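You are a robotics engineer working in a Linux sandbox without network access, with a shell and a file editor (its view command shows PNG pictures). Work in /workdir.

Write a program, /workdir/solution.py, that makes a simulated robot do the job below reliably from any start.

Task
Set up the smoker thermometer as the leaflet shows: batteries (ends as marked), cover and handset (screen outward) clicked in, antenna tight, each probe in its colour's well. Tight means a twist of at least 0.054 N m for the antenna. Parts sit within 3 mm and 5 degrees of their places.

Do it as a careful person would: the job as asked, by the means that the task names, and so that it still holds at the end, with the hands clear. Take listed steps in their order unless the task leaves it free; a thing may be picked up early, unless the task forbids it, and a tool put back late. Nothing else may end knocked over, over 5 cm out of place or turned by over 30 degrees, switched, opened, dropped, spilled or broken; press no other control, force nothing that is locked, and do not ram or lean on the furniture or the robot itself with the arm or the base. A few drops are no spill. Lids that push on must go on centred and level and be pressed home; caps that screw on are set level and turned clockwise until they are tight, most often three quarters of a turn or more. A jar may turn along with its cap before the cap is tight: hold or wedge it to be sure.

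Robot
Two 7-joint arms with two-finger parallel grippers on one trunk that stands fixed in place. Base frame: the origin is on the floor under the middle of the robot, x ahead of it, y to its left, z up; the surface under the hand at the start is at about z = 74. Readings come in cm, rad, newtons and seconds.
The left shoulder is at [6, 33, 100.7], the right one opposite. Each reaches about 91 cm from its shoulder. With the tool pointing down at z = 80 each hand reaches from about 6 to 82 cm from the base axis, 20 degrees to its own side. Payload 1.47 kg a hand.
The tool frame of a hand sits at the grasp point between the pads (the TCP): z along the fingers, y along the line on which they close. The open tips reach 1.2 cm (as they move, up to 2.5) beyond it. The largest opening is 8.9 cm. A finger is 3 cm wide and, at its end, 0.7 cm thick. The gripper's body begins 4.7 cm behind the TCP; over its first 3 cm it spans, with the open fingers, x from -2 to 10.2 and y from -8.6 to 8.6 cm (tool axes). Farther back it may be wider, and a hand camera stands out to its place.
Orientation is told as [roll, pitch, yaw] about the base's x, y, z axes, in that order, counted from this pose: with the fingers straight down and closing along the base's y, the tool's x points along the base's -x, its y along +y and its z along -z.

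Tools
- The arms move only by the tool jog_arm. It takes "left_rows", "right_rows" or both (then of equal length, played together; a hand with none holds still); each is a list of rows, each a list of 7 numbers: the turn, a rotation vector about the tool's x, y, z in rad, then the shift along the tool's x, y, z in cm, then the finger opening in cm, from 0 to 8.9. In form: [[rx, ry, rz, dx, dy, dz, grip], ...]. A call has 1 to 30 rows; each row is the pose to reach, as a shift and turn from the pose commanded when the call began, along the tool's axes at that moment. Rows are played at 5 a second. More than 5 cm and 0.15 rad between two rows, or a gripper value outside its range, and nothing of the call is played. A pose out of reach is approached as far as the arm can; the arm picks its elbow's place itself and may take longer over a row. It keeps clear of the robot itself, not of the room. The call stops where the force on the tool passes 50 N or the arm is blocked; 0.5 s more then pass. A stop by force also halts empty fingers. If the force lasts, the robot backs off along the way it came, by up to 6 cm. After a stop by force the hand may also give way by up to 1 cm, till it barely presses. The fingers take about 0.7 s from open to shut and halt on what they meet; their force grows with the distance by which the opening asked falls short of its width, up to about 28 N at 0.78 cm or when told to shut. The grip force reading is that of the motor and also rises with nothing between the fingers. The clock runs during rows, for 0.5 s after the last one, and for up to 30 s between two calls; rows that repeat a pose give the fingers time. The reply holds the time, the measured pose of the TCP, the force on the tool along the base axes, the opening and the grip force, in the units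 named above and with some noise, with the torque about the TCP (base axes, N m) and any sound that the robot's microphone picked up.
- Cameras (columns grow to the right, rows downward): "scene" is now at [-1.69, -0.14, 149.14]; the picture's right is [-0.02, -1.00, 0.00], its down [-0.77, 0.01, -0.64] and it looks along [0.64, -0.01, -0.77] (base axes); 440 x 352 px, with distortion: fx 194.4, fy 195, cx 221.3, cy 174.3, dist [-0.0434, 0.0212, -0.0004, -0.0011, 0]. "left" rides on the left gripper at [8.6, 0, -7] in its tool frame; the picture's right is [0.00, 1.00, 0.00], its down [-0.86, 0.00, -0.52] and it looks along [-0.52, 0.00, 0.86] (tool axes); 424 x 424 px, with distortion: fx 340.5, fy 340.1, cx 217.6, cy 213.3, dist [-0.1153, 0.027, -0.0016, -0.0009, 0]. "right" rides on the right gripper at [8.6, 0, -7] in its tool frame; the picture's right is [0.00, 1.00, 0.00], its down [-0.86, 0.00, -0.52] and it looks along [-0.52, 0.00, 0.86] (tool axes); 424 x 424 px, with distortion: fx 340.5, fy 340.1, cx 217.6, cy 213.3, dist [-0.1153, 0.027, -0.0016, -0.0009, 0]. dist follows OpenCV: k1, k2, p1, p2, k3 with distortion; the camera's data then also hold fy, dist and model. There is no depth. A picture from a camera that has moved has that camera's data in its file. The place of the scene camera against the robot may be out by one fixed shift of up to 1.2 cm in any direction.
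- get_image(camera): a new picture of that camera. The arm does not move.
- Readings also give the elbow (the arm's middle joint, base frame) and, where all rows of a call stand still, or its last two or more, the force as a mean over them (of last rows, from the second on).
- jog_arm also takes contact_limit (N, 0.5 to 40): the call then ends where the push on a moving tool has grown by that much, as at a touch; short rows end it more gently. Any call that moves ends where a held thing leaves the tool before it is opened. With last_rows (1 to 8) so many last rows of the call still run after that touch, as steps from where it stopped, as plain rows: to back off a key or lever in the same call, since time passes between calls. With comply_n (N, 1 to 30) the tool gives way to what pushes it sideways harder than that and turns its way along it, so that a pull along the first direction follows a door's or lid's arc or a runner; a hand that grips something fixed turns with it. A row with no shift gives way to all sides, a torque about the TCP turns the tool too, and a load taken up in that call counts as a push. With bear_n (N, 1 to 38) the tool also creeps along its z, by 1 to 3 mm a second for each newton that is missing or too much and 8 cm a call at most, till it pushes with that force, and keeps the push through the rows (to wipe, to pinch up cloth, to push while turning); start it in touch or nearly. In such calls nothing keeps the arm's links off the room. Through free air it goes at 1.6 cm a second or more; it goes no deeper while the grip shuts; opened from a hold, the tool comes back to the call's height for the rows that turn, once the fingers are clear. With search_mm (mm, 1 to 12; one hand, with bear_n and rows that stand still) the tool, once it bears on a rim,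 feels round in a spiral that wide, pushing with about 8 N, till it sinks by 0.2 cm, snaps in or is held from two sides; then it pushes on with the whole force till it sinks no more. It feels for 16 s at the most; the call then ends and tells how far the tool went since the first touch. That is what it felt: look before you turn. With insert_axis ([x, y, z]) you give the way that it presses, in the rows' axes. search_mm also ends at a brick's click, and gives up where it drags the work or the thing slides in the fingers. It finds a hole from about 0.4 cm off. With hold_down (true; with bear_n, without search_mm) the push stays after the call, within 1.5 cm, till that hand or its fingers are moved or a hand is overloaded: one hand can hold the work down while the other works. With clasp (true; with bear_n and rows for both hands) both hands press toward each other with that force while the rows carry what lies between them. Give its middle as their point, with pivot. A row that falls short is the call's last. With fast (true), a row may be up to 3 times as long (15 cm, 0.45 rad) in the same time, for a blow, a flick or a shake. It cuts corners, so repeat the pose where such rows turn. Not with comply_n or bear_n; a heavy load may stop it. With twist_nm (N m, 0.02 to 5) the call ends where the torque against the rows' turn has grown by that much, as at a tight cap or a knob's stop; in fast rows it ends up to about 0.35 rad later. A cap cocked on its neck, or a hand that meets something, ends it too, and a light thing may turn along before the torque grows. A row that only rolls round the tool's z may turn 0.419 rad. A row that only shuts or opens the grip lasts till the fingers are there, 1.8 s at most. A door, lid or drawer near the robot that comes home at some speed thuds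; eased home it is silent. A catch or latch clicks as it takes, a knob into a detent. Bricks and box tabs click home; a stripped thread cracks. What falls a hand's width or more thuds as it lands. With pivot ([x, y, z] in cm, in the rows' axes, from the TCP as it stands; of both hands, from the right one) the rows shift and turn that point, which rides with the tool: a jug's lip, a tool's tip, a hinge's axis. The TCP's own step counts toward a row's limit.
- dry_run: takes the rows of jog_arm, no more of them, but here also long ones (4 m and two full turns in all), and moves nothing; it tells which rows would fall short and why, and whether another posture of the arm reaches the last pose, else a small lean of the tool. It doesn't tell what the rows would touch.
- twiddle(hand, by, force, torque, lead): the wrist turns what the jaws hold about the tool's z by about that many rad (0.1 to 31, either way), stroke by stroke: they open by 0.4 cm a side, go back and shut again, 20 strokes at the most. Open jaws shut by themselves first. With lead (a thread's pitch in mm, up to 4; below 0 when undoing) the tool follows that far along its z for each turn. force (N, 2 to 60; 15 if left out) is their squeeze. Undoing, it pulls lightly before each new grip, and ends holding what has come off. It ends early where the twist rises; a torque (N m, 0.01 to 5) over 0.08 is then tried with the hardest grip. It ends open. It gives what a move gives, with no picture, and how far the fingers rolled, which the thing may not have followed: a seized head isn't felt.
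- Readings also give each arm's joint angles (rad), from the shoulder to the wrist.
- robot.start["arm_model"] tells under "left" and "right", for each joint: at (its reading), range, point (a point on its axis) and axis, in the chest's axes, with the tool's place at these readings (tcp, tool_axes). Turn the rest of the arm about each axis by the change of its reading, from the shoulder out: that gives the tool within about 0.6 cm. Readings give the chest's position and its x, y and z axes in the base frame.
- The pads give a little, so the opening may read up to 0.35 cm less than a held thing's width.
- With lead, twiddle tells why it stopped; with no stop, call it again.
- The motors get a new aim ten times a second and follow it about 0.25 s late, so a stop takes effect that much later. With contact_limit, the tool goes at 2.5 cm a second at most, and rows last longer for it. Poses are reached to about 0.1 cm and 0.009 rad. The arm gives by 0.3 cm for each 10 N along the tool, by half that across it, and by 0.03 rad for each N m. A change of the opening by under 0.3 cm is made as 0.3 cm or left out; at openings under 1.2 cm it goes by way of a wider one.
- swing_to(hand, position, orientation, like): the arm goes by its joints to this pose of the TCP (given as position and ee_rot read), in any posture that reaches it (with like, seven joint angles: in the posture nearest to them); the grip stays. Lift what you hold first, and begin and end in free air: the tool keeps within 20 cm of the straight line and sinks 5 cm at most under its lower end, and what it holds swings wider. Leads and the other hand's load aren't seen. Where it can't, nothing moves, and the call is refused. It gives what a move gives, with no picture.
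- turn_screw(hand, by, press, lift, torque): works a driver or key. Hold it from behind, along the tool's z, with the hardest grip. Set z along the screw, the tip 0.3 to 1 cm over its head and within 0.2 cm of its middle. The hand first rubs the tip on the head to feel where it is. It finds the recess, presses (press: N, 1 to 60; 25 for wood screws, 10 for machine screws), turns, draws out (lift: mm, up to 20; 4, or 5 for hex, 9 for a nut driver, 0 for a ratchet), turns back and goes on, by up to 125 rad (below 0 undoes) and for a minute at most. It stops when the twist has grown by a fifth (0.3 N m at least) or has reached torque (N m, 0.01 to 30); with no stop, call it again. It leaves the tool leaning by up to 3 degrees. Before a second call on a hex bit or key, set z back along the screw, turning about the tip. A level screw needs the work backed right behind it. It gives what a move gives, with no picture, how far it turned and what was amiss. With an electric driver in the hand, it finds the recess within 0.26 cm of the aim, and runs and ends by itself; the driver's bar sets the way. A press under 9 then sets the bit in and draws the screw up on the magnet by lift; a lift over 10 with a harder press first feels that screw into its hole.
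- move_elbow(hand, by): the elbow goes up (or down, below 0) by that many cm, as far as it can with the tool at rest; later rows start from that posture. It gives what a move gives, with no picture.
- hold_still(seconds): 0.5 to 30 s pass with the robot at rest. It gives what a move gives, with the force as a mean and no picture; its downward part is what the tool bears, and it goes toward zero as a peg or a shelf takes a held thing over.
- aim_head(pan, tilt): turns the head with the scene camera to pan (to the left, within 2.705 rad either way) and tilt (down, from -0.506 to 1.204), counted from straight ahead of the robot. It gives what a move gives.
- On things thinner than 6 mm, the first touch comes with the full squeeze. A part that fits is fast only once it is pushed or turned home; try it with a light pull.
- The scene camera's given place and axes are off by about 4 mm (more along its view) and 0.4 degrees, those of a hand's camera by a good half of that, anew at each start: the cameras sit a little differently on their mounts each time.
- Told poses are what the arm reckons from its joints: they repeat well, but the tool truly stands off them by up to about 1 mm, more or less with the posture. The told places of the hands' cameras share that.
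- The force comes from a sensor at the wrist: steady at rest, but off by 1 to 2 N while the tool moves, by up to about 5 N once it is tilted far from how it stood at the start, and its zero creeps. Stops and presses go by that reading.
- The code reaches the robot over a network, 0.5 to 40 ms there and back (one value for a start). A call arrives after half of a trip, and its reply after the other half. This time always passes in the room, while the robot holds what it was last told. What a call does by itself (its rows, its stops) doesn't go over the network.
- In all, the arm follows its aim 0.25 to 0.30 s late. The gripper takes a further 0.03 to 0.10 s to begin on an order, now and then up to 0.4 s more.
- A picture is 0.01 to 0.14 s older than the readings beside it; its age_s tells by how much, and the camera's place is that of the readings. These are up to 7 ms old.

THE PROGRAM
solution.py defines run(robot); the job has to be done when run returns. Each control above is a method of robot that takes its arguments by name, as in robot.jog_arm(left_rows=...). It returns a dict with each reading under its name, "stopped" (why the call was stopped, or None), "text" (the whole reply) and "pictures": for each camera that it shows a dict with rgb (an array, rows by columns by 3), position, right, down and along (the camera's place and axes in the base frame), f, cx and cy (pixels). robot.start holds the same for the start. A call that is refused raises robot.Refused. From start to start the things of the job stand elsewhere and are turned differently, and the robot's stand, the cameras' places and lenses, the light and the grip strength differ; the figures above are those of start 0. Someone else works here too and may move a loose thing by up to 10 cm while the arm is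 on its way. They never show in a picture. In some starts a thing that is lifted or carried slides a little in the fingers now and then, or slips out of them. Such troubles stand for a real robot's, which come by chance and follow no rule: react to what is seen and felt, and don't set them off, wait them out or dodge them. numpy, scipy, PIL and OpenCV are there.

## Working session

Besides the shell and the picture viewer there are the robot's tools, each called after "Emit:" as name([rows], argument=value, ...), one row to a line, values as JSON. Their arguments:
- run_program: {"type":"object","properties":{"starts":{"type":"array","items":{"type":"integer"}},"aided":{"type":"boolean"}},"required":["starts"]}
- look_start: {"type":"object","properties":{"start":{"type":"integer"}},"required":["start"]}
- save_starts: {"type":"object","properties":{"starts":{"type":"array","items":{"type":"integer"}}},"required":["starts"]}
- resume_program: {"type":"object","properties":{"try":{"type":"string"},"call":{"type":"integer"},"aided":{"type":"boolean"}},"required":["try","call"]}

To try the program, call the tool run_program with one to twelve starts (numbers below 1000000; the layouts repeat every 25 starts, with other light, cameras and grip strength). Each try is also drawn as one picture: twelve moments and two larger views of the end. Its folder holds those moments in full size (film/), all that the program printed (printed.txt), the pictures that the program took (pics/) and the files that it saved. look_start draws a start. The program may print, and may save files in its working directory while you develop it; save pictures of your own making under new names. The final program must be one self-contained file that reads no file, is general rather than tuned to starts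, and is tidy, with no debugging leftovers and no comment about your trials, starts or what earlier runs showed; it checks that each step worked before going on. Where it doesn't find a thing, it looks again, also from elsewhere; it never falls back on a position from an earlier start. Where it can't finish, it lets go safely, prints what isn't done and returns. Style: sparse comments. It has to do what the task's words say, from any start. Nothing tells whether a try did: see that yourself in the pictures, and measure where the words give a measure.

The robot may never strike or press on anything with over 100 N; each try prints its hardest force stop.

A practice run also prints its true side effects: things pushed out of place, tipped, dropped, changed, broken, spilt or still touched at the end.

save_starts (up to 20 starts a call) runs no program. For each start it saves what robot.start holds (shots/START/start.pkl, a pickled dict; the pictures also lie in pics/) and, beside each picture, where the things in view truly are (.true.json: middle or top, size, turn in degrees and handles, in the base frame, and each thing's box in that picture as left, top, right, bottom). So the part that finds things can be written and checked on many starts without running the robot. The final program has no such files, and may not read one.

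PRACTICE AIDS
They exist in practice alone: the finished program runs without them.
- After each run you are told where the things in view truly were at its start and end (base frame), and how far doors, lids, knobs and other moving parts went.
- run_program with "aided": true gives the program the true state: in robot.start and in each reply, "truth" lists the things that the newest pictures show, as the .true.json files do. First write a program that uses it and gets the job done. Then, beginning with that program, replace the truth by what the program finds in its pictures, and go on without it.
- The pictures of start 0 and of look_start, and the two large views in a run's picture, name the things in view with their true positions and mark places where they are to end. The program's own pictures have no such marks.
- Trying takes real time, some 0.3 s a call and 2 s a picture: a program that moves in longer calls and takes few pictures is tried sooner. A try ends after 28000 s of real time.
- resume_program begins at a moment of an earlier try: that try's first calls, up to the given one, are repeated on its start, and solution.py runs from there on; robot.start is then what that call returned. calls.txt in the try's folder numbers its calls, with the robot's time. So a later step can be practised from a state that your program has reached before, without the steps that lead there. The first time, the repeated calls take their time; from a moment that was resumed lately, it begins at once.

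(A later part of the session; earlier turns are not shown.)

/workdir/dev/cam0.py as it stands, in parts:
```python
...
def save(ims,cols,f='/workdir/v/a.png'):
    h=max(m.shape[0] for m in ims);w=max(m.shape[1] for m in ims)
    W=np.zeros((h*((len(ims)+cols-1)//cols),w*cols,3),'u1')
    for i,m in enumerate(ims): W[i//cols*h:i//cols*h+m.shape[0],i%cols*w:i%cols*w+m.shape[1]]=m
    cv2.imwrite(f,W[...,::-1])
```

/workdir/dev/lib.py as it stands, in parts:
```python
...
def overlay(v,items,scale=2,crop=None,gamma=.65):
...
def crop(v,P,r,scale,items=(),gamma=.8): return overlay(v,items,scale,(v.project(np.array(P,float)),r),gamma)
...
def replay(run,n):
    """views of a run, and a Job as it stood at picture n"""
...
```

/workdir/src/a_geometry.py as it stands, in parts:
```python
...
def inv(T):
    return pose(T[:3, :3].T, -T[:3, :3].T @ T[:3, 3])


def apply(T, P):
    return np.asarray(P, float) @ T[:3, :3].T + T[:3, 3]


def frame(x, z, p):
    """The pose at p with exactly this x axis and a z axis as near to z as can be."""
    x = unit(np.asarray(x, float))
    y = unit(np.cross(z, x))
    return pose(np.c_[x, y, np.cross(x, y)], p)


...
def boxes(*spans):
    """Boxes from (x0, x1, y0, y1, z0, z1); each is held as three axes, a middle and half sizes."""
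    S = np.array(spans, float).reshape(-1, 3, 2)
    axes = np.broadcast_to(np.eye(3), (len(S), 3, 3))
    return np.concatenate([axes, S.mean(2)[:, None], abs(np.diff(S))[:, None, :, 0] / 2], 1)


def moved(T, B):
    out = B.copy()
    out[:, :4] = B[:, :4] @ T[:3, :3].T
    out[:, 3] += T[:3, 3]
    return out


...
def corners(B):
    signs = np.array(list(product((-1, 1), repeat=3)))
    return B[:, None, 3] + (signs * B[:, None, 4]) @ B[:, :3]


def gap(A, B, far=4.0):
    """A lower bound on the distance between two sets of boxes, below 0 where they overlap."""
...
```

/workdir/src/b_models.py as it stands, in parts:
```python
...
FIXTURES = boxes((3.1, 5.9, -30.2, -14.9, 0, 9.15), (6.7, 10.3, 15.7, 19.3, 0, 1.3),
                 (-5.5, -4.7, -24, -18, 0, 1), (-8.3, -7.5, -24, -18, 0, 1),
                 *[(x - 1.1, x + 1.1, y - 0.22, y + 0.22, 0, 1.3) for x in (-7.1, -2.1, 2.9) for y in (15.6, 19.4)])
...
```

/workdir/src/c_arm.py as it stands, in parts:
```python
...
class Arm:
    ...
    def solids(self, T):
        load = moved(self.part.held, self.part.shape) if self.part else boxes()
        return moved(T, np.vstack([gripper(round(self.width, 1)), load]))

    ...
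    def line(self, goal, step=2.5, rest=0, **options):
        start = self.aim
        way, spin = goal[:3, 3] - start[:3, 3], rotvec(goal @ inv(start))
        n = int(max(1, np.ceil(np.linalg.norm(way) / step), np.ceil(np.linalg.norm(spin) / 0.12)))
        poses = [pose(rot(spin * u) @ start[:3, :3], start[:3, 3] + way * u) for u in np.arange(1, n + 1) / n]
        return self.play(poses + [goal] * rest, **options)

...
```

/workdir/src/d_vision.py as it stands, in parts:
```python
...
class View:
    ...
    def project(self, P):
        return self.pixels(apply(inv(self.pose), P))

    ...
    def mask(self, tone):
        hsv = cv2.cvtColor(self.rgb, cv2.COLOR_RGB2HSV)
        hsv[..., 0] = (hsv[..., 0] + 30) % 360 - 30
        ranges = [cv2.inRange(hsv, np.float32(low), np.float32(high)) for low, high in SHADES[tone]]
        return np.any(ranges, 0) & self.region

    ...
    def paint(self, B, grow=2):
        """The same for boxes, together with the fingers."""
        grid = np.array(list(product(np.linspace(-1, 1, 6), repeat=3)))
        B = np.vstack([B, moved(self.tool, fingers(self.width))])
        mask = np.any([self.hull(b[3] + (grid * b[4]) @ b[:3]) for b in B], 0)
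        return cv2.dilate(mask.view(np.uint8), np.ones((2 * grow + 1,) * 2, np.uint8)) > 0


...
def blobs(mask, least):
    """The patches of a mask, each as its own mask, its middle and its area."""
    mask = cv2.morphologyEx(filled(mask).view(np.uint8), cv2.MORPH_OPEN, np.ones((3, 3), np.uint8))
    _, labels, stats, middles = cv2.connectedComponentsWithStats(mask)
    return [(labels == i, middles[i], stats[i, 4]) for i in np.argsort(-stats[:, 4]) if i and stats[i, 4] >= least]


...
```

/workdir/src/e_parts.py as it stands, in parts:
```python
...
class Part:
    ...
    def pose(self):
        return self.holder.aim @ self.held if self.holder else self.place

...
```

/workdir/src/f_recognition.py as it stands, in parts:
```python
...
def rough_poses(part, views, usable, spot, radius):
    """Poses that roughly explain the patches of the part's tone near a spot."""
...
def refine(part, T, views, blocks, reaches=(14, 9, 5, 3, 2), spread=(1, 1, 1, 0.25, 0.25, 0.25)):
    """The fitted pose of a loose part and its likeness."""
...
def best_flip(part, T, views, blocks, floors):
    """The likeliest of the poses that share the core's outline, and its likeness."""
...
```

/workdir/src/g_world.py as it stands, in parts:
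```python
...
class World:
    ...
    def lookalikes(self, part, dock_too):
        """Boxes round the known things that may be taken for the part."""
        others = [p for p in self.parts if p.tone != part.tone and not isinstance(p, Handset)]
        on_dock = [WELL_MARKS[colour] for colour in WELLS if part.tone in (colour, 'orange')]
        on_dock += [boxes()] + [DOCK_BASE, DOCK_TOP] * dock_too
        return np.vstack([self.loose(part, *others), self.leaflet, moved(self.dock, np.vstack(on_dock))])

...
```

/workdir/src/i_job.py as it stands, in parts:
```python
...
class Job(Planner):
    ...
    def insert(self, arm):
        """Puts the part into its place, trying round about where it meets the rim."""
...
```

```bash
cd /workdir && cat src/z_dev.py dev/lib.py dev/ml.py dev/hops.py dev/f.sh tr.sh dev/ed.py dev/mc.py; ls runs | tail -30
```

```text
# ---- development tracing
import pickle, time, traceback
_log, _pics, _depth, _job = open('trace.txt', 'w'), [], [0], []
np.set_printoptions(suppress=True, precision=2, linewidth=200)
def _fmt(a):
    if isinstance(a, Part): return a.name
    if isinstance(a, Arm): return a.side
    if isinstance(a, Choice): return 'Choice(%.1f %s %s open %s)' % (a.cost, _fmt(a.arm), _fmt(a.tool), a.grasp and round(a.grasp.opening,1))
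    if isinstance(a, View): return 'view%d' % getattr(a, 'n', -1)
    if isinstance(a, Grasp): return 'grasp'
    if isinstance(a, np.ndarray) and a.shape == (4, 4): return 'T(%s x%s z%s)' % (a[:3, 3], a[:3, 0], a[:3, 2])
    if isinstance(a, np.ndarray) and a.size > 7: return 'arr'
    if isinstance(a, (list, tuple)): return '[' + ','.join(map(_fmt, a[:4])) + ']'
    if isinstance(a, (float, np.floating)): return '%.2f' % a
    return str(a)[:60]
_height = Job.height
def _say(s):
    _log.write('%6.1f %s%s\n' % (_job[0].last['time_s'] if _job else 0, ' ' * _depth[0], s)); _log.flush()
def _wrap(f, name, after=None, quiet=False):
    def g(*a, **k):
        shown = [x for x in a if not isinstance(x, World)]
        if not quiet: _say('>%s %s' % (name, ' '.join(map(_fmt, shown))))
        _depth[0] += 1
        try: r = f(*a, **k)
        except Exception as e:
            _depth[0] -= 1; _say('!%s %r' % (name, e)); raise
        _depth[0] -= 1
        if r is not None or after: _say('<%s %s %s' % (name, _fmt(r), after(*a) if after else ''))
        return r
    return g
for _n in 'survey find_dock take let_go hover pick nudge examine close_in lay_down hand_over line_up bring poke screw tighten install recover finish'.split():
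    setattr(Job, _n, _wrap(getattr(Job, _n), _n))
for _n in 'plan_pick plan_nudge plan_handover plan_rest plan_poke twist'.split():
    setattr(Job, _n, _wrap(getattr(Job, _n), _n, quiet=True))
for _n in 'find inspect inspect_dock confirm'.split():
    setattr(Job, _n, _wrap(getattr(Job, _n), _n, lambda s, p, *a: _fmt(p.place)))
Job.insert = _wrap(Job.insert, 'insert')
Job.refit_dock = _wrap(Job.refit_dock, 'refit_dock', lambda s, *a: _fmt(s.dock), True)
Arm.press = _wrap(Arm.press, 'press')
held_pose = _wrap(held_pose, 'held_pose', lambda p, *a: 'was %s info %s' % (_fmt(p.held), np.array(getattr(held_pose, 'info', 0))), True)
slid_pose = _wrap(slid_pose, 'slid_pose', lambda *a: 'info %s' % np.array(slid_pose.info), True)
Job.try_spot = _wrap(Job.try_spot, 'try_spot', lambda s, a, t: '%.2f' % _height(s, a.part), True)
Arm.feel_round = _wrap(Arm.feel_round, 'feel_round')
def seated(): pass
Job.seated = _wrap(Job.seated, 'seated', lambda s, p: '%s %s' % (p.name, np.array(seated.info)), True)
_picture = Arm.picture
def _pic(self):
    data = self.bot.robot.get_image(camera=self.side)
    d = data['pictures'][self.side]; v = View(d, self); v.n = len(_pics)
    _pics.append(dict(d, rgb=np.asarray(d['rgb']), side=self.side, T=self.pose, width=self.width, name=str(v.n), truth=data.get('truth'),
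                      camera=self.camera, gains=self.gains, dock=self.bot.dock, board=self.bot.board, leaflet=self.bot.leaflet,
                      parts=[(p.name, p.place, p.held if p.holder else None, p.holder and p.holder.side) for p in self.bot.parts]))
    _say('picture %d %s' % (v.n, self.side))
    return v
Arm.picture = _pic
_call, _count = World.call, [0]
def _traced(self, name, **k):
    if not _job: _job.append(self)
    try: r = _call(self, name, **k); _count[0] += 1
    except self.robot.Refused as e:
        _say('REFUSED %s %s like %s from %s: %s' % (name, np.array(k.get('position', 0)), np.array(k.get('like', 0)), np.array(self.last[k.get('hand', 'left') + '_joint angles']), str(e)[:300])); raise
    s = k.get('hand') or ('left' if 'left_rows' in k else 'right')
    heard = [l for l in r['text'].splitlines() if l.startswith('heard')]
    _say('. %s %s %s %s p%s w%.2f F%s %s %s' % (name, s[0], len(k.get(s + '_rows', '')) or '', k.get('contact_limit', ''), np.array(r[s + '_position']), r[s + '_grip_width'],
         np.array(r[s + '_force']).round(1), (r['stopped'] or '')[:150], ' '.join(heard)))
    if name == 'twiddle': _say(r['text'][:300].replace('\n', ' | '))
    return r
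World.call = _traced
_run = run
def run(robot):
    t = time.process_time()
    try: _run(robot)
    except Exception:
        _say(traceback.format_exc()); print(traceback.format_exc()[-700:])
    pickle.dump(_pics, open('log.pkl', 'wb'))
    print('t %.0f cpu %.0f pics %d calls %d' % (_job[0].last['time_s'], time.process_time() - t, len(_pics), _count[0]))

# ---- fault injection
FAULTS = 'BCAPH'
_swing = Arm.swing
_rng = [None]
def _faulty(self, goal, q, splits=4):
    part = self.part
    if _rng[0] is None:
        _rng[0] = np.random.default_rng(int(abs(sum(self.bot.robot.start['pictures']['scene']['position'])) * 1e4))
        kinds = {}
        for p in self.bot.parts: kinds.setdefault(type(p).__name__[0], []).append(p)
    if part and splits == 4 and type(part).__name__[0] in FAULTS and type(part) not in _dropped and distance(goal, self.aim) > 6:
        _dropped.add(type(part))
        u = _rng[0].uniform(0.05, 0.9)
        half = self.joints + u * (q - self.joints)
        _swing(self, self.chain.forward(half)[0], half)
        _say('INJECT drop %s u %.2f' % (part.name, u))
        self.bot.call('jog_arm', **{self.side + '_rows': [[0, 0, 0, 0, 0, 0, min(self.width + 1.0, 8.9)]] * 3})
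        self.bot.call('jog_arm', **{self.side + '_rows': [[0, 0, 0, 0, 0, 0, 0]]})
        self.command('hold_still', seconds=0.5)
    return _swing(self, goal, q, splits)
_dropped = set()
Arm.swing = _faulty
import pickle,glob,sys,time,types
sys.path.insert(0,'/workdir/dev')
for f in sorted(glob.glob('/workdir/src/[a-x]_*.py')): exec(compile(open(f).read(),f,'exec'))
from cam0 import save
np.set_printoptions(suppress=True,linewidth=170,precision=3)
LENS=pose(np.c_[Y,np.cross([-.517,0,.856],Y),unit(np.array([-.517,0,.856]))],[8.6,0,-7]);LENS[:3,1]=unit(LENS[:3,1])
class FakeArm:
    def __init__(s,side): s.side=side;s.camera=LENS;s.gains=np.ones(3);s.width=8.9
def load(run,src='cam'):
    log=pickle.load(open(glob.glob(f'/workdir/runs/*{run}/log.pkl')[-1],'rb'));arms={k:FakeArm(k) for k in('left','right')};V={}
    for i,c in enumerate(log):
        a=arms[c['side']];a.width=c['width'];a.pose=c['T'];v=View(c,a);v.truth=c.get('truth');v.name=c['name'];v.data=c
        V[c['name']]=V[i]=v
    return V,arms
def true_dock(V):
    for v in V.values():
        for t in v.truth:
            if t['name']=='thermometer dock': return pose(rot((t['yaw']+90)*DEG*Z),[*t['centre'][:2],75.2])
def overlay(v,items,scale=2,crop=None,gamma=.65):
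    m=cv2.resize((255*(np.clip(v.rgb,0,255)/255.)**gamma).astype('u1'),None,fx=scale,fy=scale,interpolation=cv2.INTER_CUBIC)
    for body,T,blocks in items:
        C=inv(v.pose)@T;E=outline(v,body,C,moved(inv(v.pose),blocks))
        if not len(E): continue
        uv=v.pixels(apply(C,E[:,0]));tg,n,w=trace(v,v.rgb,E,C,2)
        for p,e,k in zip(uv,np.linalg.norm(tg-uv,axis=1),w): cv2.circle(m,tuple(((p+.5)*scale*4-2).astype(int)),5,(255,0,255) if k==0 else (0,255,255) if e<.6 else (0,0,255),-1,cv2.LINE_AA,2)
    if crop is not None:
        c,r=crop;c=np.clip(c,r,424-r);m=m[int((c[1]-r)*scale):int((c[1]+r)*scale),int((c[0]-r)*scale):int((c[0]+r)*scale)].copy()
    return m
RUNS=[f.split('/')[-2][3:] for f in sorted(glob.glob('/workdir/runs/02[2-4]*/log.pkl'))]
def ready(run):
    V,arms=load(run,'T');cal=pickle.load(open('/workdir/dev/cal.pkl','rb'))
    for s,a in arms.items(): m,g,T=cal[run,s];a.camera=LENS@pose(rot(m[3:]),m[:3]);a.gains=g*.7;a.dock=T
    th={}
    for v in V.values():
        for t in v.truth: th[t['name'],tuple(t['centre'])]=t
    return V,arms,list(th.values())
def crop(v,P,r,scale,items=(),gamma=.8): return overlay(v,items,scale,(v.project(np.array(P,float)),r),gamma)
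class _A: pass
class _Rb: pass
def replay(run,n):
    """views of a run, and a Job as it stood at picture n"""
    log=pickle.load(open(glob.glob(f'/workdir/runs/*{run}/log.pkl')[-1],'rb'));V=[]
    r=_Rb();r.start=pickle.load(open('/workdir/shots/%d/start.pkl'%(int(run.split('start')[1])%25),'rb'));J=Job(r)
    c=log[n];J.dock,J.board,J.leaflet=c['dock'],c['board'],c['leaflet']
    A={}
    for c in log:
        a=A.setdefault(c['side'],_A());a.side,a.width,a.pose,a.camera,a.gains=c['side'],c['width'],c['T'],c['camera'],c['gains']
        v=View(c,a);v.data=c;v.truth=c['truth'];V.append(v)
    for a in J.arms:
        a.aim=a.home
        if a.side in A: a.camera=A[a.side].camera
    if log[n]['parts']:
        f=J.find;J.find=lambda p:None;J.views=V[:8];J.list_parts();J.find=f
        for p,(name,place,held,side) in zip(J.parts,log[n]['parts']): p.place,p.held=place,held
    return V,J
"""montage of logged pictures: ml.py cols scale run:name,name ..."""
import sys,pickle,glob,cv2,numpy as np
sys.path.insert(0,'/workdir/dev')
from cam0 import save
ims=[]
for a in sys.argv[3:]:
    r,_,names=a.partition(':')
    for f in sorted(glob.glob(f'/workdir/runs/*{r}/log.pkl')):
        for i,c in enumerate(pickle.load(open(f,'rb'))):
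            if not names or c['name'] in names.split(',') or str(i) in names.split(','):
                m=cv2.resize(np.asarray(c['rgb']),None,fx=float(sys.argv[2]),fy=float(sys.argv[2]),interpolation=cv2.INTER_AREA if float(sys.argv[2])<1 else cv2.INTER_CUBIC).copy()
                cv2.putText(m,'%s %d %s'%(f.split('/')[-2][9:],i,c['name']),(3,12),0,.45,(0,255,255),1);ims.append(m)
save(ims,int(sys.argv[1]))
import sys,glob,re
for f in sorted(glob.glob(f'/workdir/runs/{sys.argv[1]}*/trace.txt')):
    out=[];cur=None
    for l in open(f):
        m=re.search(r'>install (\w+)',l)
        if m: out.append('| '+m[1][:3]+'@%s'%l.split('.')[0].strip())
        m=re.search(r'<try_spot.* (\S+) *$',l)
        if m: out.append(m[1])
        if '>feel_round' in l: out.append('~')
        if '>examine' in l: out.append('E')
        if '>hand_over' in l: out.append('H')
        if '>lay_down' in l: out.append('L')
        if '>nudge' in l: out.append('N')
        if 'INJECT' in l: out.append('DROP')
        if '<press True' in l: out.append('c')
        if '!install' in l: out.append('!!')
    s=' '.join(out)
    if len(sys.argv)<3: s=re.sub(r'\| \w+@\d+ (~ )?-?0\.\d+ (c )?(?=\||$)','.',s+' ')
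    print(f.split('/')[-2][9:],s[:600])
f () 
{ 
    grep -v "^ *[0-9.]* *\. \|picture" runs/$1/trace.txt | sed -e 's/  */ /g; s/\[ /[/g; s/ \]/]/g' | awk -v a=$2 -v b=$3 '$1>=a && $1<=b' | cut -c1-${4:-170}
}
# tr.sh run t0 t1 [width]
awk -v a=$2 -v b=$3 '$1>=a && $1<=b' /workdir/runs/*$1/trace.txt | sed -e 's/  */ /g; s/\[ /[/g; s/ \]/]/g; s/jog_arm //; s/-0\.\([] ]\)/0\1/g; s/\([0-9]\)\.\([] ]\)/\1\2/g' | cut -c1-${4:-150}
import glob
def sub(a,b,f=None):
    fs=[g for g in sorted(glob.glob('/workdir/src/*.py')) if a in open(g).read() and (f is None or f in g)]
    assert len(fs)==1,(fs,a[:80])
    s=open(fs[0]).read(); assert s.count(a)==1,(s.count(a),a[:80]); open(fs[0],'w').write(s.replace(a,b))
def between(a,z,b,f=None):
    """replaces from a up to (not including) z"""
    fs=[g for g in sorted(glob.glob('/workdir/src/*.py')) if a in open(g).read() and (f is None or f in g)]
    assert len(fs)==1,(fs,a[:80])
    s=open(fs[0]).read();assert s.count(a)==1,a; i=s.index(a);j=s.index(z,i+len(a)) if z else len(s);open(fs[0],'w').write(s[:i]+b+s[j:])
"""Monte Carlo of the planning for parts lying anywhere: mc.py kind n seed [wall]"""
from t12 import *
kind,n,seed=sys.argv[1],int(sys.argv[2]),int(sys.argv[3]);rng=np.random.default_rng(seed)
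worlds={}
def drop(J,p):
    idx=J.parts.index(p)
    for k,q in enumerate(J.parts):
        q.place=J.dock@q.seat if k<idx else q.origin
    around=J.solids(p)
    while 1:
        c=rng.uniform([-16,-30],[16,34]);yaw=rng.uniform(0,2*np.pi)
        R=p.rests[0]
        if kind=='handset' and rng.random()<.5: R=R@rot(np.pi*Z)
        if 'wall' in sys.argv: yaw=rng.integers(4)*np.pi/2+rng.normal()*.04
        T=J.board@pose(rot(yaw*Z)@R,[*c,0])@shift(-p.middle)
        P=apply(T,corners(p.shape)).reshape(-1,3);Q=apply(inv(J.board),P)
        on=(abs(Q[:,0])<12)&(abs(Q[:,1])<31);dk=(abs(Q[:,0])<6.3)&(abs(Q[:,1])<11.8)
        floor=78 if dk.all() else 75.2 if on.all() else 74
        T=raised(T,floor-P[:,2].min()+.02)
        if p.round and kind!='battery': T=raised(T,-.1)
        g=gap(moved(T,p.shape),np.vstack([around[5:] if floor==78 else around]+[J.floors[:1]]*(floor==74)))
        if g>0 and ('wall' not in sys.argv or g<.25): return T
for i in range(n):
    run=RUNS[rng.integers(len(RUNS))]
    if run not in worlds:
        worlds[run]=world(run)
        for q in worlds[run].parts: q.origin=q.place
    J=worlds[run];p=[q for q in J.parts if kind in q.name];p=p[rng.integers(len(p))]
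    p.place=drop(J,p);t0=time.time();c=J.plan_pick(p);out=''
    where='%s (%.1f %.1f %.1f) yaw %.0f'%(run[-3:],*apply(inv(J.board)@p.place,p.middle),np.arctan2(*p.place[1::-1,2 if p.round else 1])/DEG)
    if not c.arm:
        try:
            r=J.plan_nudge(p);way=r[1];out='nudge %.0f way %s '%(r[0].cost,way.round(1));p.place=shift(way-.6*unit(way))@p.place;c=J.plan_pick(p)
        except Trouble: pass
    if not c.arm: print('NONE',where,'%.0fs'%(time.time()-t0),flush=True)
    else:
        s=J.plan_seat(c.arm,p,c.grasp)
        rest='' if s.arm or p.large else 'rest' if (setattr(c.arm,'part',p) or J.plan_rest(c.arm,c.grasp).arm) else 'NOREST'
        c.arm.part=None
        print('ok  ',where,out,'%s %.0f lean %d > %s %s'%(c.arm.side[0],c.cost,lean(c.tool)/DEG+.5,'%d'%(lean(s.tool)/DEG+.5) if s.arm else 'X',rest),'%.0fs'%(time.time()-t0),flush=True)
030_start10
030_start3
030_start5
030_start7
030_start8
031_start7
032_start7
033_start7
034_start7
035_start7
036_start200
036_start201
036_start202
036_start204
036_start206
036_start207
036_start209
036_start211
036_start212
036_start213
036_start214
036_start215
037_start203
037_start208
037_start216
037_start217
037_start218
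037_start220
037_start221
037_start223
```

```bash
cd /workdir && python dev/hops.py 037; . dev/f.sh; grep -n "INJECT" runs/037_start203/trace.txt runs/037_start208/trace.txt
```

```text
203 | bat@83 DROP !! | bat@111 !! | bat@133 !! ...| cov@287 DROP !! .| ant@370 DROP !! | ant@396 N L !! .| red@664 DROP !! | red@692 L !! 
208 | bat@77 DROP !! ...| cov@273 DROP !! .| ant@338 DROP 2.63 2.62 2.59 E !! L .| red@578 DROP !! | red@604 !! 
216 | bat@63 DROP !! | bat@94 !! | bat@116 !! | bat@136 !! | bat@158 !! | bat@178 !! | bat@198 !! | bat@218 !! 
217 | bat@72 DROP !! ..| bat@191 !! .| cov@259 DROP !! .| ant@335 DROP !! | ant@356 N !! .| red@525 DROP !! ....| han@710 E DROP !! | han@734 E H E ~ 0.17 c 
218 | bat@77 DROP !! | bat@107 !! | bat@175 c | bat@192 !! | bat@202 !! ..| cov@333 DROP !! .| ant@404 DROP !! .| red@571 DROP !! | red@594 N !! | red@640 N !! | red@650 N !! | red@658 N !! | red@667 N !! | red@675 N !! | red@684 N !! 
220 | bat@71 DROP !! ..| bat@192 !! .| cov@273 DROP !! | cov@296 !! .| ant@371 DROP !! | ant@392 !! | ant@408 N !! | ant@413 N !! | ant@423 N !! | ant@431 N !! | ant@437 N !! | ant@447 N !! 
221 | bat@76 DROP !! ...| cov@246 DROP !! .| ant@317 DROP !! | ant@338 N N !! | ant@373 N !! | ant@378 N !! | ant@384 N !! | ant@389 N !! | ant@395 N !! | ant@401 N !! 
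223 | bat@83 DROP !! ...| cov@243 DROP !! .| ant@307 DROP !! .| red@496 DROP !! | red@522 L -0.12 ...| han@708 E DROP !! | han@731 E H E 0.22 c 
runs/037_start203/trace.txt:130: 106.7     INJECT drop battery u 0.11
runs/037_start203/trace.txt:409: 307.9     INJECT drop cover u 0.74
runs/037_start203/trace.txt:510: 390.5     INJECT drop antenna u 0.68
runs/037_start203/trace.txt:766: 687.1     INJECT drop red probe u 0.41
runs/037_start208/trace.txt:127: 100.4     INJECT drop battery u 0.44
runs/037_start208/trace.txt:361: 291.4     INJECT drop cover u 0.72
runs/037_start208/trace.txt:452: 355.8     INJECT drop antenna u 0.30
runs/037_start208/trace.txt:625: 599.7     INJECT drop red probe u 0.80
```

```bash
cd /workdir && . dev/f.sh; grep -v "^ *[0-9.]* *\. " runs/037_start203/trace.txt | sed -e 's/  */ /g; s/\[ /[/g; s/ \]/]/g' | awk '$1>=686 && $1<=830' | cut -c1-150 | head -90
```

```text
 687.1 INJECT drop red probe u 0.41
 691.2 !line_up Slipped('the red probe slipped')
 691.2 !insert Slipped('the red probe slipped')
 691.2 !bring Slipped('the red probe slipped')
 691.2 !install Slipped('the red probe slipped')
 691.2 >recover red probe the red probe slipped
 692.2 >install red probe
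 692.2 >find red probe
 692.2 >inspect red probe [68.77 -17.92 86.12] [T([68.76 -11.95 75.65] x[1. 0. -0.] z[0. 0. 1.]),T([68.77 -15.95 75.66] x[1. 0. -0.] z[0. 0. 1.]),T([6
 695.1 picture 78 right
 699.4 picture 79 right
 699.4 <inspect False None
 699.4 >inspect red probe [68.77 -11.92 86.1] [T([68.76 -11.95 75.65] x[1. 0. -0.] z[0. 0. 1.])]
 699.4 <inspect False None
 699.4 >inspect red probe [68.77 -15.92 86.11] [T([68.77 -15.95 75.66] x[1. 0. -0.] z[0. 0. 1.])]
 699.4 <inspect False None
 699.4 >inspect red probe [68.78 -19.92 86.13] [T([68.77 -19.95 75.68] x[1. 0. -0.] z[0. 0. 1.])]
 699.4 <inspect False None
 699.4 >inspect red probe [68.78 -23.92 86.14] [T([68.78 -23.95 75.69] x[1. 0. -0.] z[0. 0. 1.])]
 699.4 <inspect False None
 699.4 >inspect_dock red probe
 699.4 <inspect_dock False None
 701.4 picture 80 right
 701.4 >inspect red probe [59.3 -11.69 76.]
 706.1 picture 81 right
 708.1 picture 82 right
 708.1 <inspect True T([69.51 -9.36 76.36] x[0.02 0. -1.] z[-0.97 -0.24 -0.02])
 708.1 <find None T([69.51 -9.36 76.36] x[0.02 0. -1.] z[-0.97 -0.24 -0.02])
 708.1 >bring red probe
 708.1 >pick red probe
 708.1 <plan_pick Choice(17.3 right T([60.89 -11.11 78.23] x[-0.97 -0.24 -0.02] z[0.06 -0.16 -0.98]) open 3.1) 
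 708.1 >hover right T([60.89 -11.11 78.23] x[-0.97 -0.24 -0.02] z[0.06 -0.16 -0.98]) 3.10
 718.7 picture 83 right
 718.7 >confirm red probe view83
 718.7 <confirm None T([69.48 -9.27 76.27] x[0.02 0.01 -1.] z[-0.97 -0.24 -0.02])
 718.7 <plan_pick Choice(17.8 right T([61.25 -10.94 78.13] x[-0.97 -0.24 -0.02] z[0.06 -0.16 -0.98]) open 2.1) 
 718.7 >hover right T([61.25 -10.94 78.13] x[-0.97 -0.24 -0.02] z[0.06 -0.16 -0.98]) 3.00
 722.5 picture 84 right
 722.5 >confirm red probe view84
 722.5 <confirm None T([69.51 -9.23 75.95] x[0. 0. -1.] z[-0.97 -0.24 -0.])
 722.5 <plan_pick Choice(18.5 right T([60.2 -11.56 78.44] x[-0.84 -0.21 -0.5] z[0.49 0.12 -0.87]) open 3.1) 
 722.5 >hover right T([60.2 -11.56 78.44] x[-0.84 -0.21 -0.5] z[0.49 0.12 -0.87]) 3.10
 726.2 picture 85 right
 726.2 >confirm red probe view85
 726.2 <confirm None T([69.52 -9.35 76.54] x[0.06 0.01 -1.] z[-0.97 -0.24 -0.06])
 726.2 <plan_pick Choice(17.7 right T([60.66 -11.53 78.37] x[-0.92 -0.23 -0.32] z[0.31 0.08 -0.95]) open 3.1) 
 726.2 >hover right T([60.66 -11.53 78.37] x[-0.92 -0.23 -0.32] z[0.31 0.08 -0.95]) 3.10
 729.2 picture 86 right
 729.2 >confirm red probe view86
 729.2 <confirm None T([69.46 -9.25 76.39] x[0.04 0.01 -1.] z[-0.97 -0.24 -0.04])
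 729.2 <plan_pick Choice(18.1 right T([60.17 -11.15 78.39] x[-0.92 -0.28 -0.29] z[0.33 -0.09 -0.94]) open 2.1) 
 729.2 >hover right T([60.17 -11.15 78.39] x[-0.92 -0.28 -0.29] z[0.33 -0.09 -0.94]) 3.00
 733.1 picture 87 right
 733.1 >confirm red probe view87
 733.1 <confirm None T([69.47 -9.25 76.26] x[0.02 0.01 -1.] z[-0.97 -0.24 -0.02])
 733.1 <plan_pick Choice(18.7 right T([60.59 -11.05 78.39] x[0.92 0.28 0.28] z[0.31 -0.09 -0.94]) open 2.1) 
 733.1 >hover right T([60.59 -11.05 78.39] x[0.92 0.28 0.28] z[0.31 -0.09 -0.94]) 3.00
 738.8 picture 88 right
 738.8 >confirm red probe view88
 738.8 <confirm None T([69.54 -9.25 76.24] x[0.02 0. -1.] z[-0.97 -0.24 -0.02])
 740.0 >close_in right T([60.68 -11.05 78.43] x[0.92 0.28 0.27] z[0.31 -0.1 -0.95])
 745.0 <close_in True 
 745.0 >take right red probe grasp T([60.68 -11.05 78.43] x[0.92 0.28 0.27] z[0.31 -0.1 -0.95])
 752.0 >insert right
 752.0 >line_up right
 752.0 <insert False 
 752.0 >lay_down right
 752.0 <plan_rest Choice(1.9 right T([44.24 6.15 77.28] x[0. 0.98 0.19] z[-0. 0.19 -0.98]) open 2.7) 
 762.0 >let_go right 1.20
 764.3 >find red probe
 764.3 >inspect red probe [44.2 4.51 75.04] [T([44.23 14.93 74.32] x[-0. -0.07 -1.] z[-0. -1. 0.07])]
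 766.9 picture 89 right
 768.9 picture 90 right
 768.9 <inspect False None
 768.9 >inspect_dock red probe
 768.9 <inspect_dock False None
 768.9 >inspect red probe [44.02 4.47 76.]
 768.9 <inspect False None
 768.9 >inspect red probe [44.04 5.57 76.]
 768.9 <inspect False None
 775.5 picture 91 left
 778.9 picture 92 right
 782.7 picture 93 left
 785.1 picture 94 left
 786.6 picture 95 left
 789.3 picture 96 left
 794.2 picture 97 right
 794.2 >inspect red probe [44.02 4.47 76.]
 794.2 <inspect False None
 798.9 picture 98 left
```

```bash
cd /workdir && grep -v "^ *[0-9.]* *\. " runs/037_start208/trace.txt | sed -e 's/  */ /g; s/\[ /[/g; s/ \]/]/g' | awk '$1>=598 && $1<=690' | cut -c1-150 | head -50
```

```text
 599.7 INJECT drop red probe u 0.80
 603.2 !line_up Slipped('the red probe slipped')
 603.2 !insert Slipped('the red probe slipped')
 603.2 !bring Slipped('the red probe slipped')
 603.2 !install Slipped('the red probe slipped')
 603.2 >recover red probe the red probe slipped
 604.4 >install red probe
 604.4 >find red probe
 604.4 >inspect red probe [63.39 -7. 87.35] [T([63.39 -7.03 76.9] x[1. 0. -0.] z[0. 0. 1.])]
 607.5 picture 59 right
 611.9 picture 60 right
 611.9 <inspect False None
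 611.9 >inspect_dock red probe
 611.9 <inspect_dock False None
 613.4 picture 61 right
 613.4 >inspect red probe [74.62 -3.22 76.]
 621.3 picture 62 left
 629.7 picture 63 left
 629.7 <inspect False None
 636.1 picture 64 right
 640.1 picture 65 right
 640.1 >inspect red probe [74.38 -4.6 76.]
 646.9 picture 66 left
 646.9 <inspect False None
 652.9 picture 67 right
 656.7 picture 68 left
 658.9 picture 69 left
 662.1 picture 70 left
 665.9 picture 71 right
 670.4 picture 72 left
 675.3 picture 73 right
 675.3 >inspect red probe [74.72 -4.89 76.]
 682.1 picture 74 left
 682.1 <inspect False None
 687.8 picture 75 left
 690.0 picture 76 left
 690.0 >inspect red probe [72.87 -1.8 76.]
```

```bash
cd /workdir && rm -f v/a.png; python dev/ml.py 3 1 037_start203:88,89,90 037_start208:61,62,63
```

```text
(no output)
```

View /workdir/v/a.png

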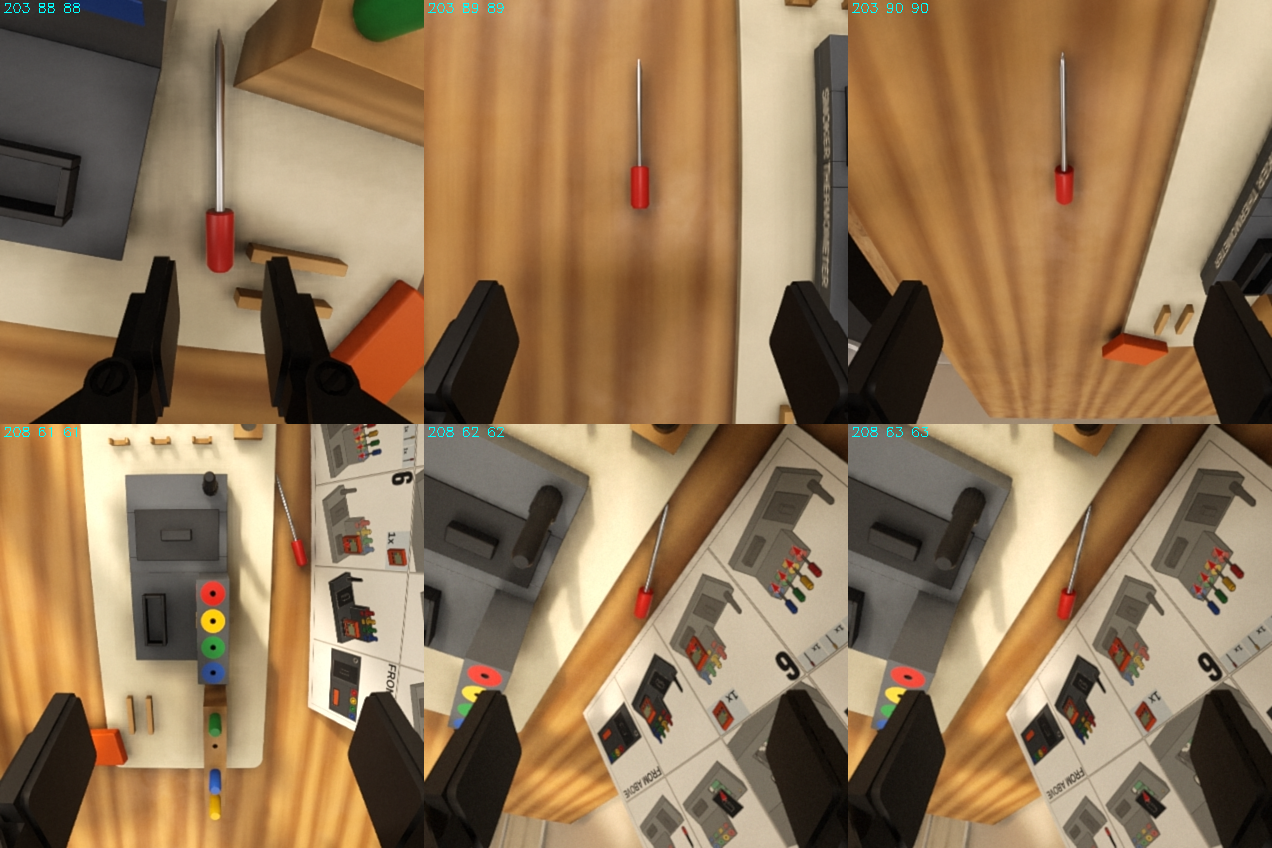

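```bash
cd /workdir && cat > /tmp/t.py <<'E'
import sys;sys.path.insert(0,'/workdir/dev')
from lib import *
for run,ns,spot in (('037_start203',(89,90),(44.02,4.47,76)),('037_start208',(62,63),(74.62,-3.22,76))):
    V,J=replay(run,ns[1]);p=[q for q in J.parts if q.name=='red probe'][0];p.place=None
    views=[V[n] for n in ns];spot=np.array(spot)
    print([ (t['name'],t['centre'],t.get('yaw')) for t in views[0].truth if 'red' in t['name']])
    look=J.lookalikes(p,False)
    usable=[~v.paint(look) for v in views]
    for v,u in zip(views,usable): print(v.arm.gains,[(b[1].round(),b[2]) for b in blobs(v.mask('red')&u,40)], v.pose[:3,3], v.project(spot))
    for T in rough_poses(p,views,usable,spot,4):
        F,s=refine(p,T,views,J.solids(p))
        print(T[:3,3],T[:3,2],'->',F[:3,3],F[:3,2],s,gap(moved(F,p.shape[:1]),J.ground))
        F,s=best_flip(p,F,views,J.solids(p),J.ground);print('   ',F[:3,3],F[:3,2],s,gap(moved(F,p.shape[:1]),J.ground))
    save([np.uint8(v.mask('red'))[...,None].repeat(3,2)*255 for v in views],2)
E
python /tmp/t.py
```

```text
[('red probe', [44.0, 9.0, 74.7], 1.0)]
[0.986 1.013 1.03 ] [(array([216., 187.]), np.int32(740))] [ 44.162   2.865 102.008] [215.609 186.823]
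[0.986 1.013 1.03 ] [(array([216., 185.]), np.int32(560))] [44.214 22.435 95.259] [215.701 195.444]
[45.108 -5.827 74.093] [-0.104  0.992  0.07 ] -> [45.336 -5.096 71.137] [-0.127  0.917  0.379] 0.3644859813084112 -0.23547666724623006
    [43.364 13.879 79.842] [ 0.06  -0.899 -0.433] 0.5136986301369864 -0.08358142760318188
[44.018  4.541 64.372] [0. 0. 1.] -> [43.968  4.425 64.302] [0.001 0.    1.   ] 0.5873015873015873 -0.9099967012620702
    [43.96   4.316 64.196] [0.002 0.    1.   ] 0.6031746031746031 -1.0165467446732865
[('red probe', [73.4, 0.9, 74.7], -161.0)]
[0.699 0.729 0.786] [(array([219., 178.]), np.int32(368))] [ 63.696  15.866 100.514] [217.556 185.961]
[0.699 0.729 0.786] [(array([218., 179.]), np.int32(356))] [ 63.664  15.918 100.524] [216.361 186.709]
[ 77.978 -13.031  74.2  ] [-0.308  0.949  0.07 ] -> [ 79.504 -12.409  71.644] [-0.439  0.847  0.3  ] 0.5909090909090909 -0.4359032301751373
    [71.02   5.125 78.659] [ 0.379 -0.846 -0.376] 0.6666666666666666 -0.5862878693521019
[70.635  3.956 74.   ] [0. 0. 1.] -> [70.744  4.361 74.009] [-0.001 -0.     1.   ] 0.14924030283750114 4.0
    [70.834  4.391 74.045] [-0.001 -0.001  1.   ] 0.11271788492924026 4.0
```

```bash
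cd /workdir && grep -h -H ">recover" runs/03[0-6]*/trace.txt runs/02[5-9]*/trace.txt | sed -e 's/runs.//; s/.trace.txt//; s/  */ /g' | cut -c1-120; ls runs | cut -c1-3 | uniq -c | tail -16 | tr '\n' ' '
```

```text
030_start0: 457.2 >recover red probe the red probe slipped
030_start10: 593.1 >recover handset the handset slipped
030_start5: 621.0 >recover handset found no free way for the arm
030_start7: 111.0 >recover battery the fingers missed the battery
030_start7: 145.1 >recover battery found no free way for the arm
030_start7: 149.8 >recover battery found no free way for the arm
030_start7: 154.9 >recover battery found no free way for the arm
030_start7: 154.9 >recover battery found no free way for the arm
030_start7: 154.9 >recover battery found no free way for the arm
030_start7: 154.9 >recover battery found no free way for the arm
036_start201: 224.0 >recover battery there is no room over the part
036_start201: 234.7 >recover battery there is no room over the part
036_start201: 244.8 >recover battery there is no room over the part
036_start201: 286.2 >recover battery the battery slipped
036_start201: 396.4 >recover antenna the antenna slipped
036_start207: 243.4 >recover cover the cover slipped
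036_start207: 324.6 >recover cover no way to grasp the cover
036_start209: 195.4 >recover battery the battery slipped
036_start209: 465.6 >recover yellow probe the yellow probe is not where it was
036_start211: 86.7 >recover battery the fingers missed the battery
036_start211: 97.7 >recover battery no way to grasp the battery
036_start211: 140.3 >recover battery no way to grasp the battery
036_start211: 184.5 >recover battery no way to grasp the battery
036_start211: 277.0 >recover battery no way to grasp the battery
036_start211: 318.6 >recover battery no way to grasp the battery
036_start211: 354.0 >recover battery no way to grasp the battery
036_start212: 205.7 >recover cover the cover is not where it was
036_start212: 601.8 >recover handset the handset did not click in
036_start213: 224.0 >recover battery no way to grasp the battery
036_start214: 154.7 >recover battery the fingers missed the battery
036_start215: 175.9 >recover battery the fingers met something on the way to the battery
026_start0: 120.3 >recover battery the battery did not click in
026_start0: 180.4 >recover battery the battery slipped
026_start0: 539.6 >recover red probe the red probe is not down in its well
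026_start0: 546.5 >recover red probe no way to grasp the red probe
026_start0: 553.4 >recover red probe no way to grasp the red probe
026_start0: 559.9 >recover red probe no way to grasp the red probe
027_start0: 173.3 >recover battery the battery slipped
027_start10: 303.7 >recover cover the cover would not go in
027_start2: 133.3 >recover battery no steady plan for the battery
027_start2: 290.6 >recover antenna there is no room over the part
027_start2: 295.9 >recover antenna there is no room over the part
027_start2: 299.6 >recover antenna there is no room over the part
027_start2: 303.3 >recover antenna there is no room over the part
027_start2: 307.0 >recover antenna there is no room over the part
027_start2: 310.9 >recover antenna there is no room over the part
027_start2: 314.6 >recover antenna there is no room over the part
027_start3: 84.6 >recover battery the fingers met something on the way to the battery
027_start7: 125.7 >recover battery no steady plan for the battery
027_start7: 336.0 >recover cover the cover would not go in
027_start8: 104.3 >recover battery the fingers missed the battery
028_start0: 769.7 >recover handset the handset would not go in
028_start0: 773.0 >recover handset the handset slipped
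028_start0: 799.3 >recover handset the handset slipped
028_start0: 824.3 >recover handset the handset slipped
028_start2: 197.5 >recover battery no way to grasp the battery
028_start3: 917.8 >recover handset the handset would not go in
028_start5: 575.1 >recover handset the handset is not where it was
028_start5: 636.0 >recover handset the handset slipped
028_start5: 694.8 >recover handset the handset slipped
028_start7: 638.7 >recover handset the handset did not click in
      2 022      12 023      11 024       1 025       1 026       8 027       6 028       1 029       6 030       1 031       1 032       1 033       1 034       1 035      12 036       8 037 
```

```bash
cd /workdir && cat > /tmp/t.py <<'E'
import sys;sys.path.insert(0,'/workdir/dev')
from lib import *
run,ns='037_start203',(89,90)
V,J=replay(run,ns[1]);p=[q for q in J.parts if q.name=='red probe'][0];p.place=None
views=[V[n] for n in ns]
T=frame([0,-.07,-1],[0,-1,.07],[44.23,14.93,74.32])
ims=[crop(v,apply(T,(0,0,6)),90,3,[(p.body,T,boxes())]) for v in views]
for r in ((6,4,2),(14,9,5,3,2)):
  F,s=refine(p,T,views,J.solids(p),r,(0.4, 0.4, 0.2, 0.1, 0.1, 0.1));print(F[:3,3],F[:3,2],s)
  ims+=[crop(v,apply(T,(0,0,6)),90,3,[(p.body,F,boxes())]) for v in views]
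save(ims[:4],2)
E
rm -f v/a.png; python /tmp/t.py
```

```text
[44.255 14.961 74.514] [-0.024 -0.999  0.03 ] 0.5527950310559007
[43.766 14.856 73.063] [ 0.022 -0.987  0.159] 0.6496815286624203
```

View /workdir/v/a.png

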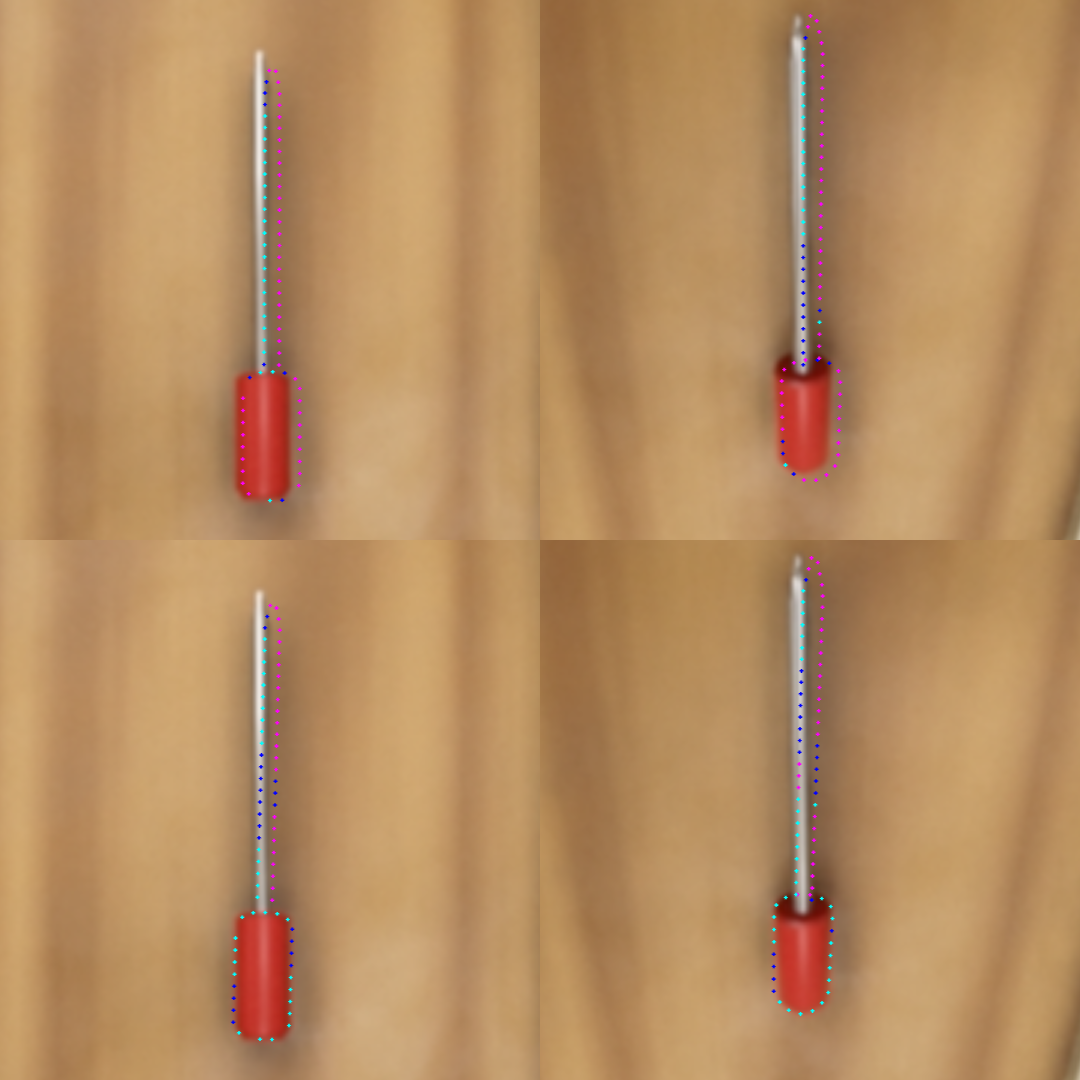

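```bash
cd /workdir && sh tr.sh 037_start216 94 137 150 | grep -v "swing_to" | head -70; rm -f v/a.png; grep -n picture runs/037_start216/trace.txt | awk '$2>94 && $2<160' | head
```

```text
 94.3 . l 1 p[51.89 18.7 82.99] w3.01 F[-0.3 0 0.2] 
 94.3 >install battery
 94.3 >find battery
 94.3 >inspect_dock battery
 94.3 <inspect_dock False None
 97.1 . l 1 p[52.1 23.94 105.11] w8.87 F[0 -0.1 0.1] 
 97.1 picture 23 left
 97.1 >inspect battery [54.5 18.11 76]
 98.3 picture 24 left
 101.5 picture 25 left
 101.5 <inspect True T([54.69 18.92 75.87] x[0.02 0.06 -1] z[0.31 0.95 0.06])
 101.5 <find None T([54.69 18.92 75.87] x[0.02 0.06 -1] z[0.31 0.95 0.06])
 101.5 >bring battery
 101.5 >pick battery
 101.5 <plan_pick Choice(8.0 left T([54.53 18.41 77.91] x[0.31 0.95 0.06] z[0.02 0.06 -1]) open 2.0) 
 101.5 >hover left T([54.53 18.41 77.91] x[0.31 0.95 0.06] z[0.02 0.06 -1]) 3.00
 105.5 . l 1 p[62.87 18.16 91.68] w3.04 F[0 0.3 0.3] 
 107.8 picture 26 left
 107.8 >confirm battery view26
 107.8 <confirm None T([54.75 18.87 75.9] x[0 0 -1] z[0.28 0.96 0])
 109.0 . l 1 p[54.37 18.02 83.84] w2.03 F[0 0.1 0.2] 
 109.0 >close_in left T([54.64 18.49 77.98] x[0.28 0.96 0] z[0 0 -1])
 110.4 . l 4 p[54.64 18.49 81.49] w2.03 F[0.1 0 0.3] 
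 112.2 . l 6 3.5 p[54.65 18.48 79.16] w2.03 F[0.1 0.2 0.2] 
 113.3 . l 6 3 p[54.66 18.47 79.15] w2.03 F[0.2 0.1 0.7] stopped in row 3 (left hand): the force on the tool changed by as much as was asked; the comm
 114.4 . l 6 3 p[54.67 18.47 79.15] w2.03 F[0 0.2 0.7] stopped in row 3 (left hand): the force on the tool changed by as much as was asked; the comman
 115.4 . l 2 p[54.67 18.49 79.28] w2.03 F[0.2 0.1 0.3] 
 115.4 <close_in False 
 116.7 . l 4 p[54.66 18.49 83.73] w2.03 F[0.1 0.2 0] 
 116.7 !pick Trouble('the fingers met something on the way to the battery')
 116.7 !bring Trouble('the fingers met something on the way to the battery')
 116.7 !install Trouble('the fingers met something on the way to the battery')
 116.7 >recover battery the fingers met something on the way to the battery
 116.7 >install battery
 116.7 >find battery
 116.7 >inspect battery [54.54 18.15 75.9] [T([54.75 18.87 75.9] x[0 0 -1] z[0.28 0.96 0])]
 119.6 . l 1 p[51.94 13.67 92.87] w8.87 F[-0.1 0.4 0.1] 
 119.6 picture 27 left
 121.5 picture 28 left
 121.5 <inspect True T([54.75 18.87 75.97] x[0 0.01 -1] z[0.27 0.96 0.01])
 121.5 <find None T([54.75 18.87 75.97] x[0 0.01 -1] z[0.27 0.96 0.01])
 121.5 >bring battery
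 121.5 >pick battery
 121.5 <plan_pick Choice(7.2 left T([54.53 18.07 78.03] x[0.27 0.96 0.01] z[0 0.01 -1]) open 2.0) 
 121.5 >hover left T([54.53 18.07 78.03] x[0.27 0.96 0.01] z[0 0.01 -1]) 3.00
 126.1 . l 1 p[58.64 25.39 91.61] w2.95 F[-0.1 0 0.7] 
 127.5 picture 29 left
 127.5 >confirm battery view29
 127.5 <confirm None T([54.77 18.86 75.9] x[0 0 -1] z[0.27 0.96 0])
 128.8 . l 1 p[54.56 17.97 84.03] w1.96 F[-0.1 0.2 0.3] 
 128.8 >close_in left T([54.55 18.09 77.98] x[0.27 0.96 0] z[0 0 -1])
 130.1 . l 4 p[54.58 18.1 81.48] w1.96 F[0.1 0.1 0.4] 
 131.9 . l 6 3.5 p[54.45 18.08 79.17] w1.96 F[0.1 -0.1 0.2] 
 132.9 . l 6 3 p[54.59 18.06 79.12] w1.96 F[-0.1 0.1 0.3] stopped in row 3 (left hand): the force on the tool changed by as much as was asked; the com
 134.2 . l 6 3 p[54.61 18.05 79.05] w1.96 F[1 0.1 1.7] stopped in row 3 (left hand): the force on the tool changed by as much as was asked; the comman
 135.2 . l 2 p[54.53 18.07 79.11] w1.96 F[1.4 0.6 1.8] 
 135.2 <close_in False 
 136.5 . l 4 p[54.49 18.07 83.56] w1.96 F[-0.2 0.1 0.3] 
 136.5 !pick Trouble('the fingers met something on the way to the battery')
 136.5 !bring Trouble('the fingers met something on the way to the battery')
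 136.5 !install Trouble('the fingers met something on the way to the battery')
 136.5 >recover battery the fingers met something on the way to the battery
 136.5 >install battery
 136.5 >find battery
 136.5 >inspect battery [54.56 18.13 75.9] [T([54.77 18.86 75.9] x[0 0 -1] z[0.27 0.96 0])]
141:  97.1   picture 23 left
144:  98.3    picture 24 left
146: 101.5    picture 25 left
155: 107.8    picture 26 left
176: 119.6    picture 27 left
178: 121.5    picture 28 left
187: 127.5    picture 29 left
208: 139.4    picture 30 left
210: 141.3    picture 31 left
219: 149.4    picture 32 left
```

```bash
cd /workdir && cat > /tmp/t.py <<'E'
import sys;sys.path.insert(0,'/workdir/dev')
from lib import *
V,J=replay('037_start216',29)
def wire(v,B,scale=2,c=None,r=100):
    m=overlay(v,[],scale,None,.8)
    for P in corners(B):
        uv=(v.project(P)+.5)*scale-.5
        for i in range(8):
            for k in (1,2,4):
                if i&k==0: cv2.line(m,tuple(np.int32(uv[i]*4)),tuple(np.int32(uv[i|k]*4)),(0,0,255),1,cv2.LINE_AA,2)
    c=np.clip(v.project(np.array(c)),r,424-r);return m[int((c[1]-r)*scale):int((c[1]+r)*scale),int((c[0]-r)*scale):int((c[0]+r)*scale)].copy()
B=moved(J.board,FIXTURES[4:])
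print(J.board[:3,3],J.dock[:3,3],apply(inv(J.board),(54.77,18.86,75.9)))
save([wire(V[n],B,3,(54.7,18.5,76)) for n in (26,27,28,29)],2)
E
rm -f v/a.png; python /tmp/t.py
```

```text
[59.219  4.469 75.2  ] [59.219  4.469 75.2  ] [-4.513 14.369  0.746]
```

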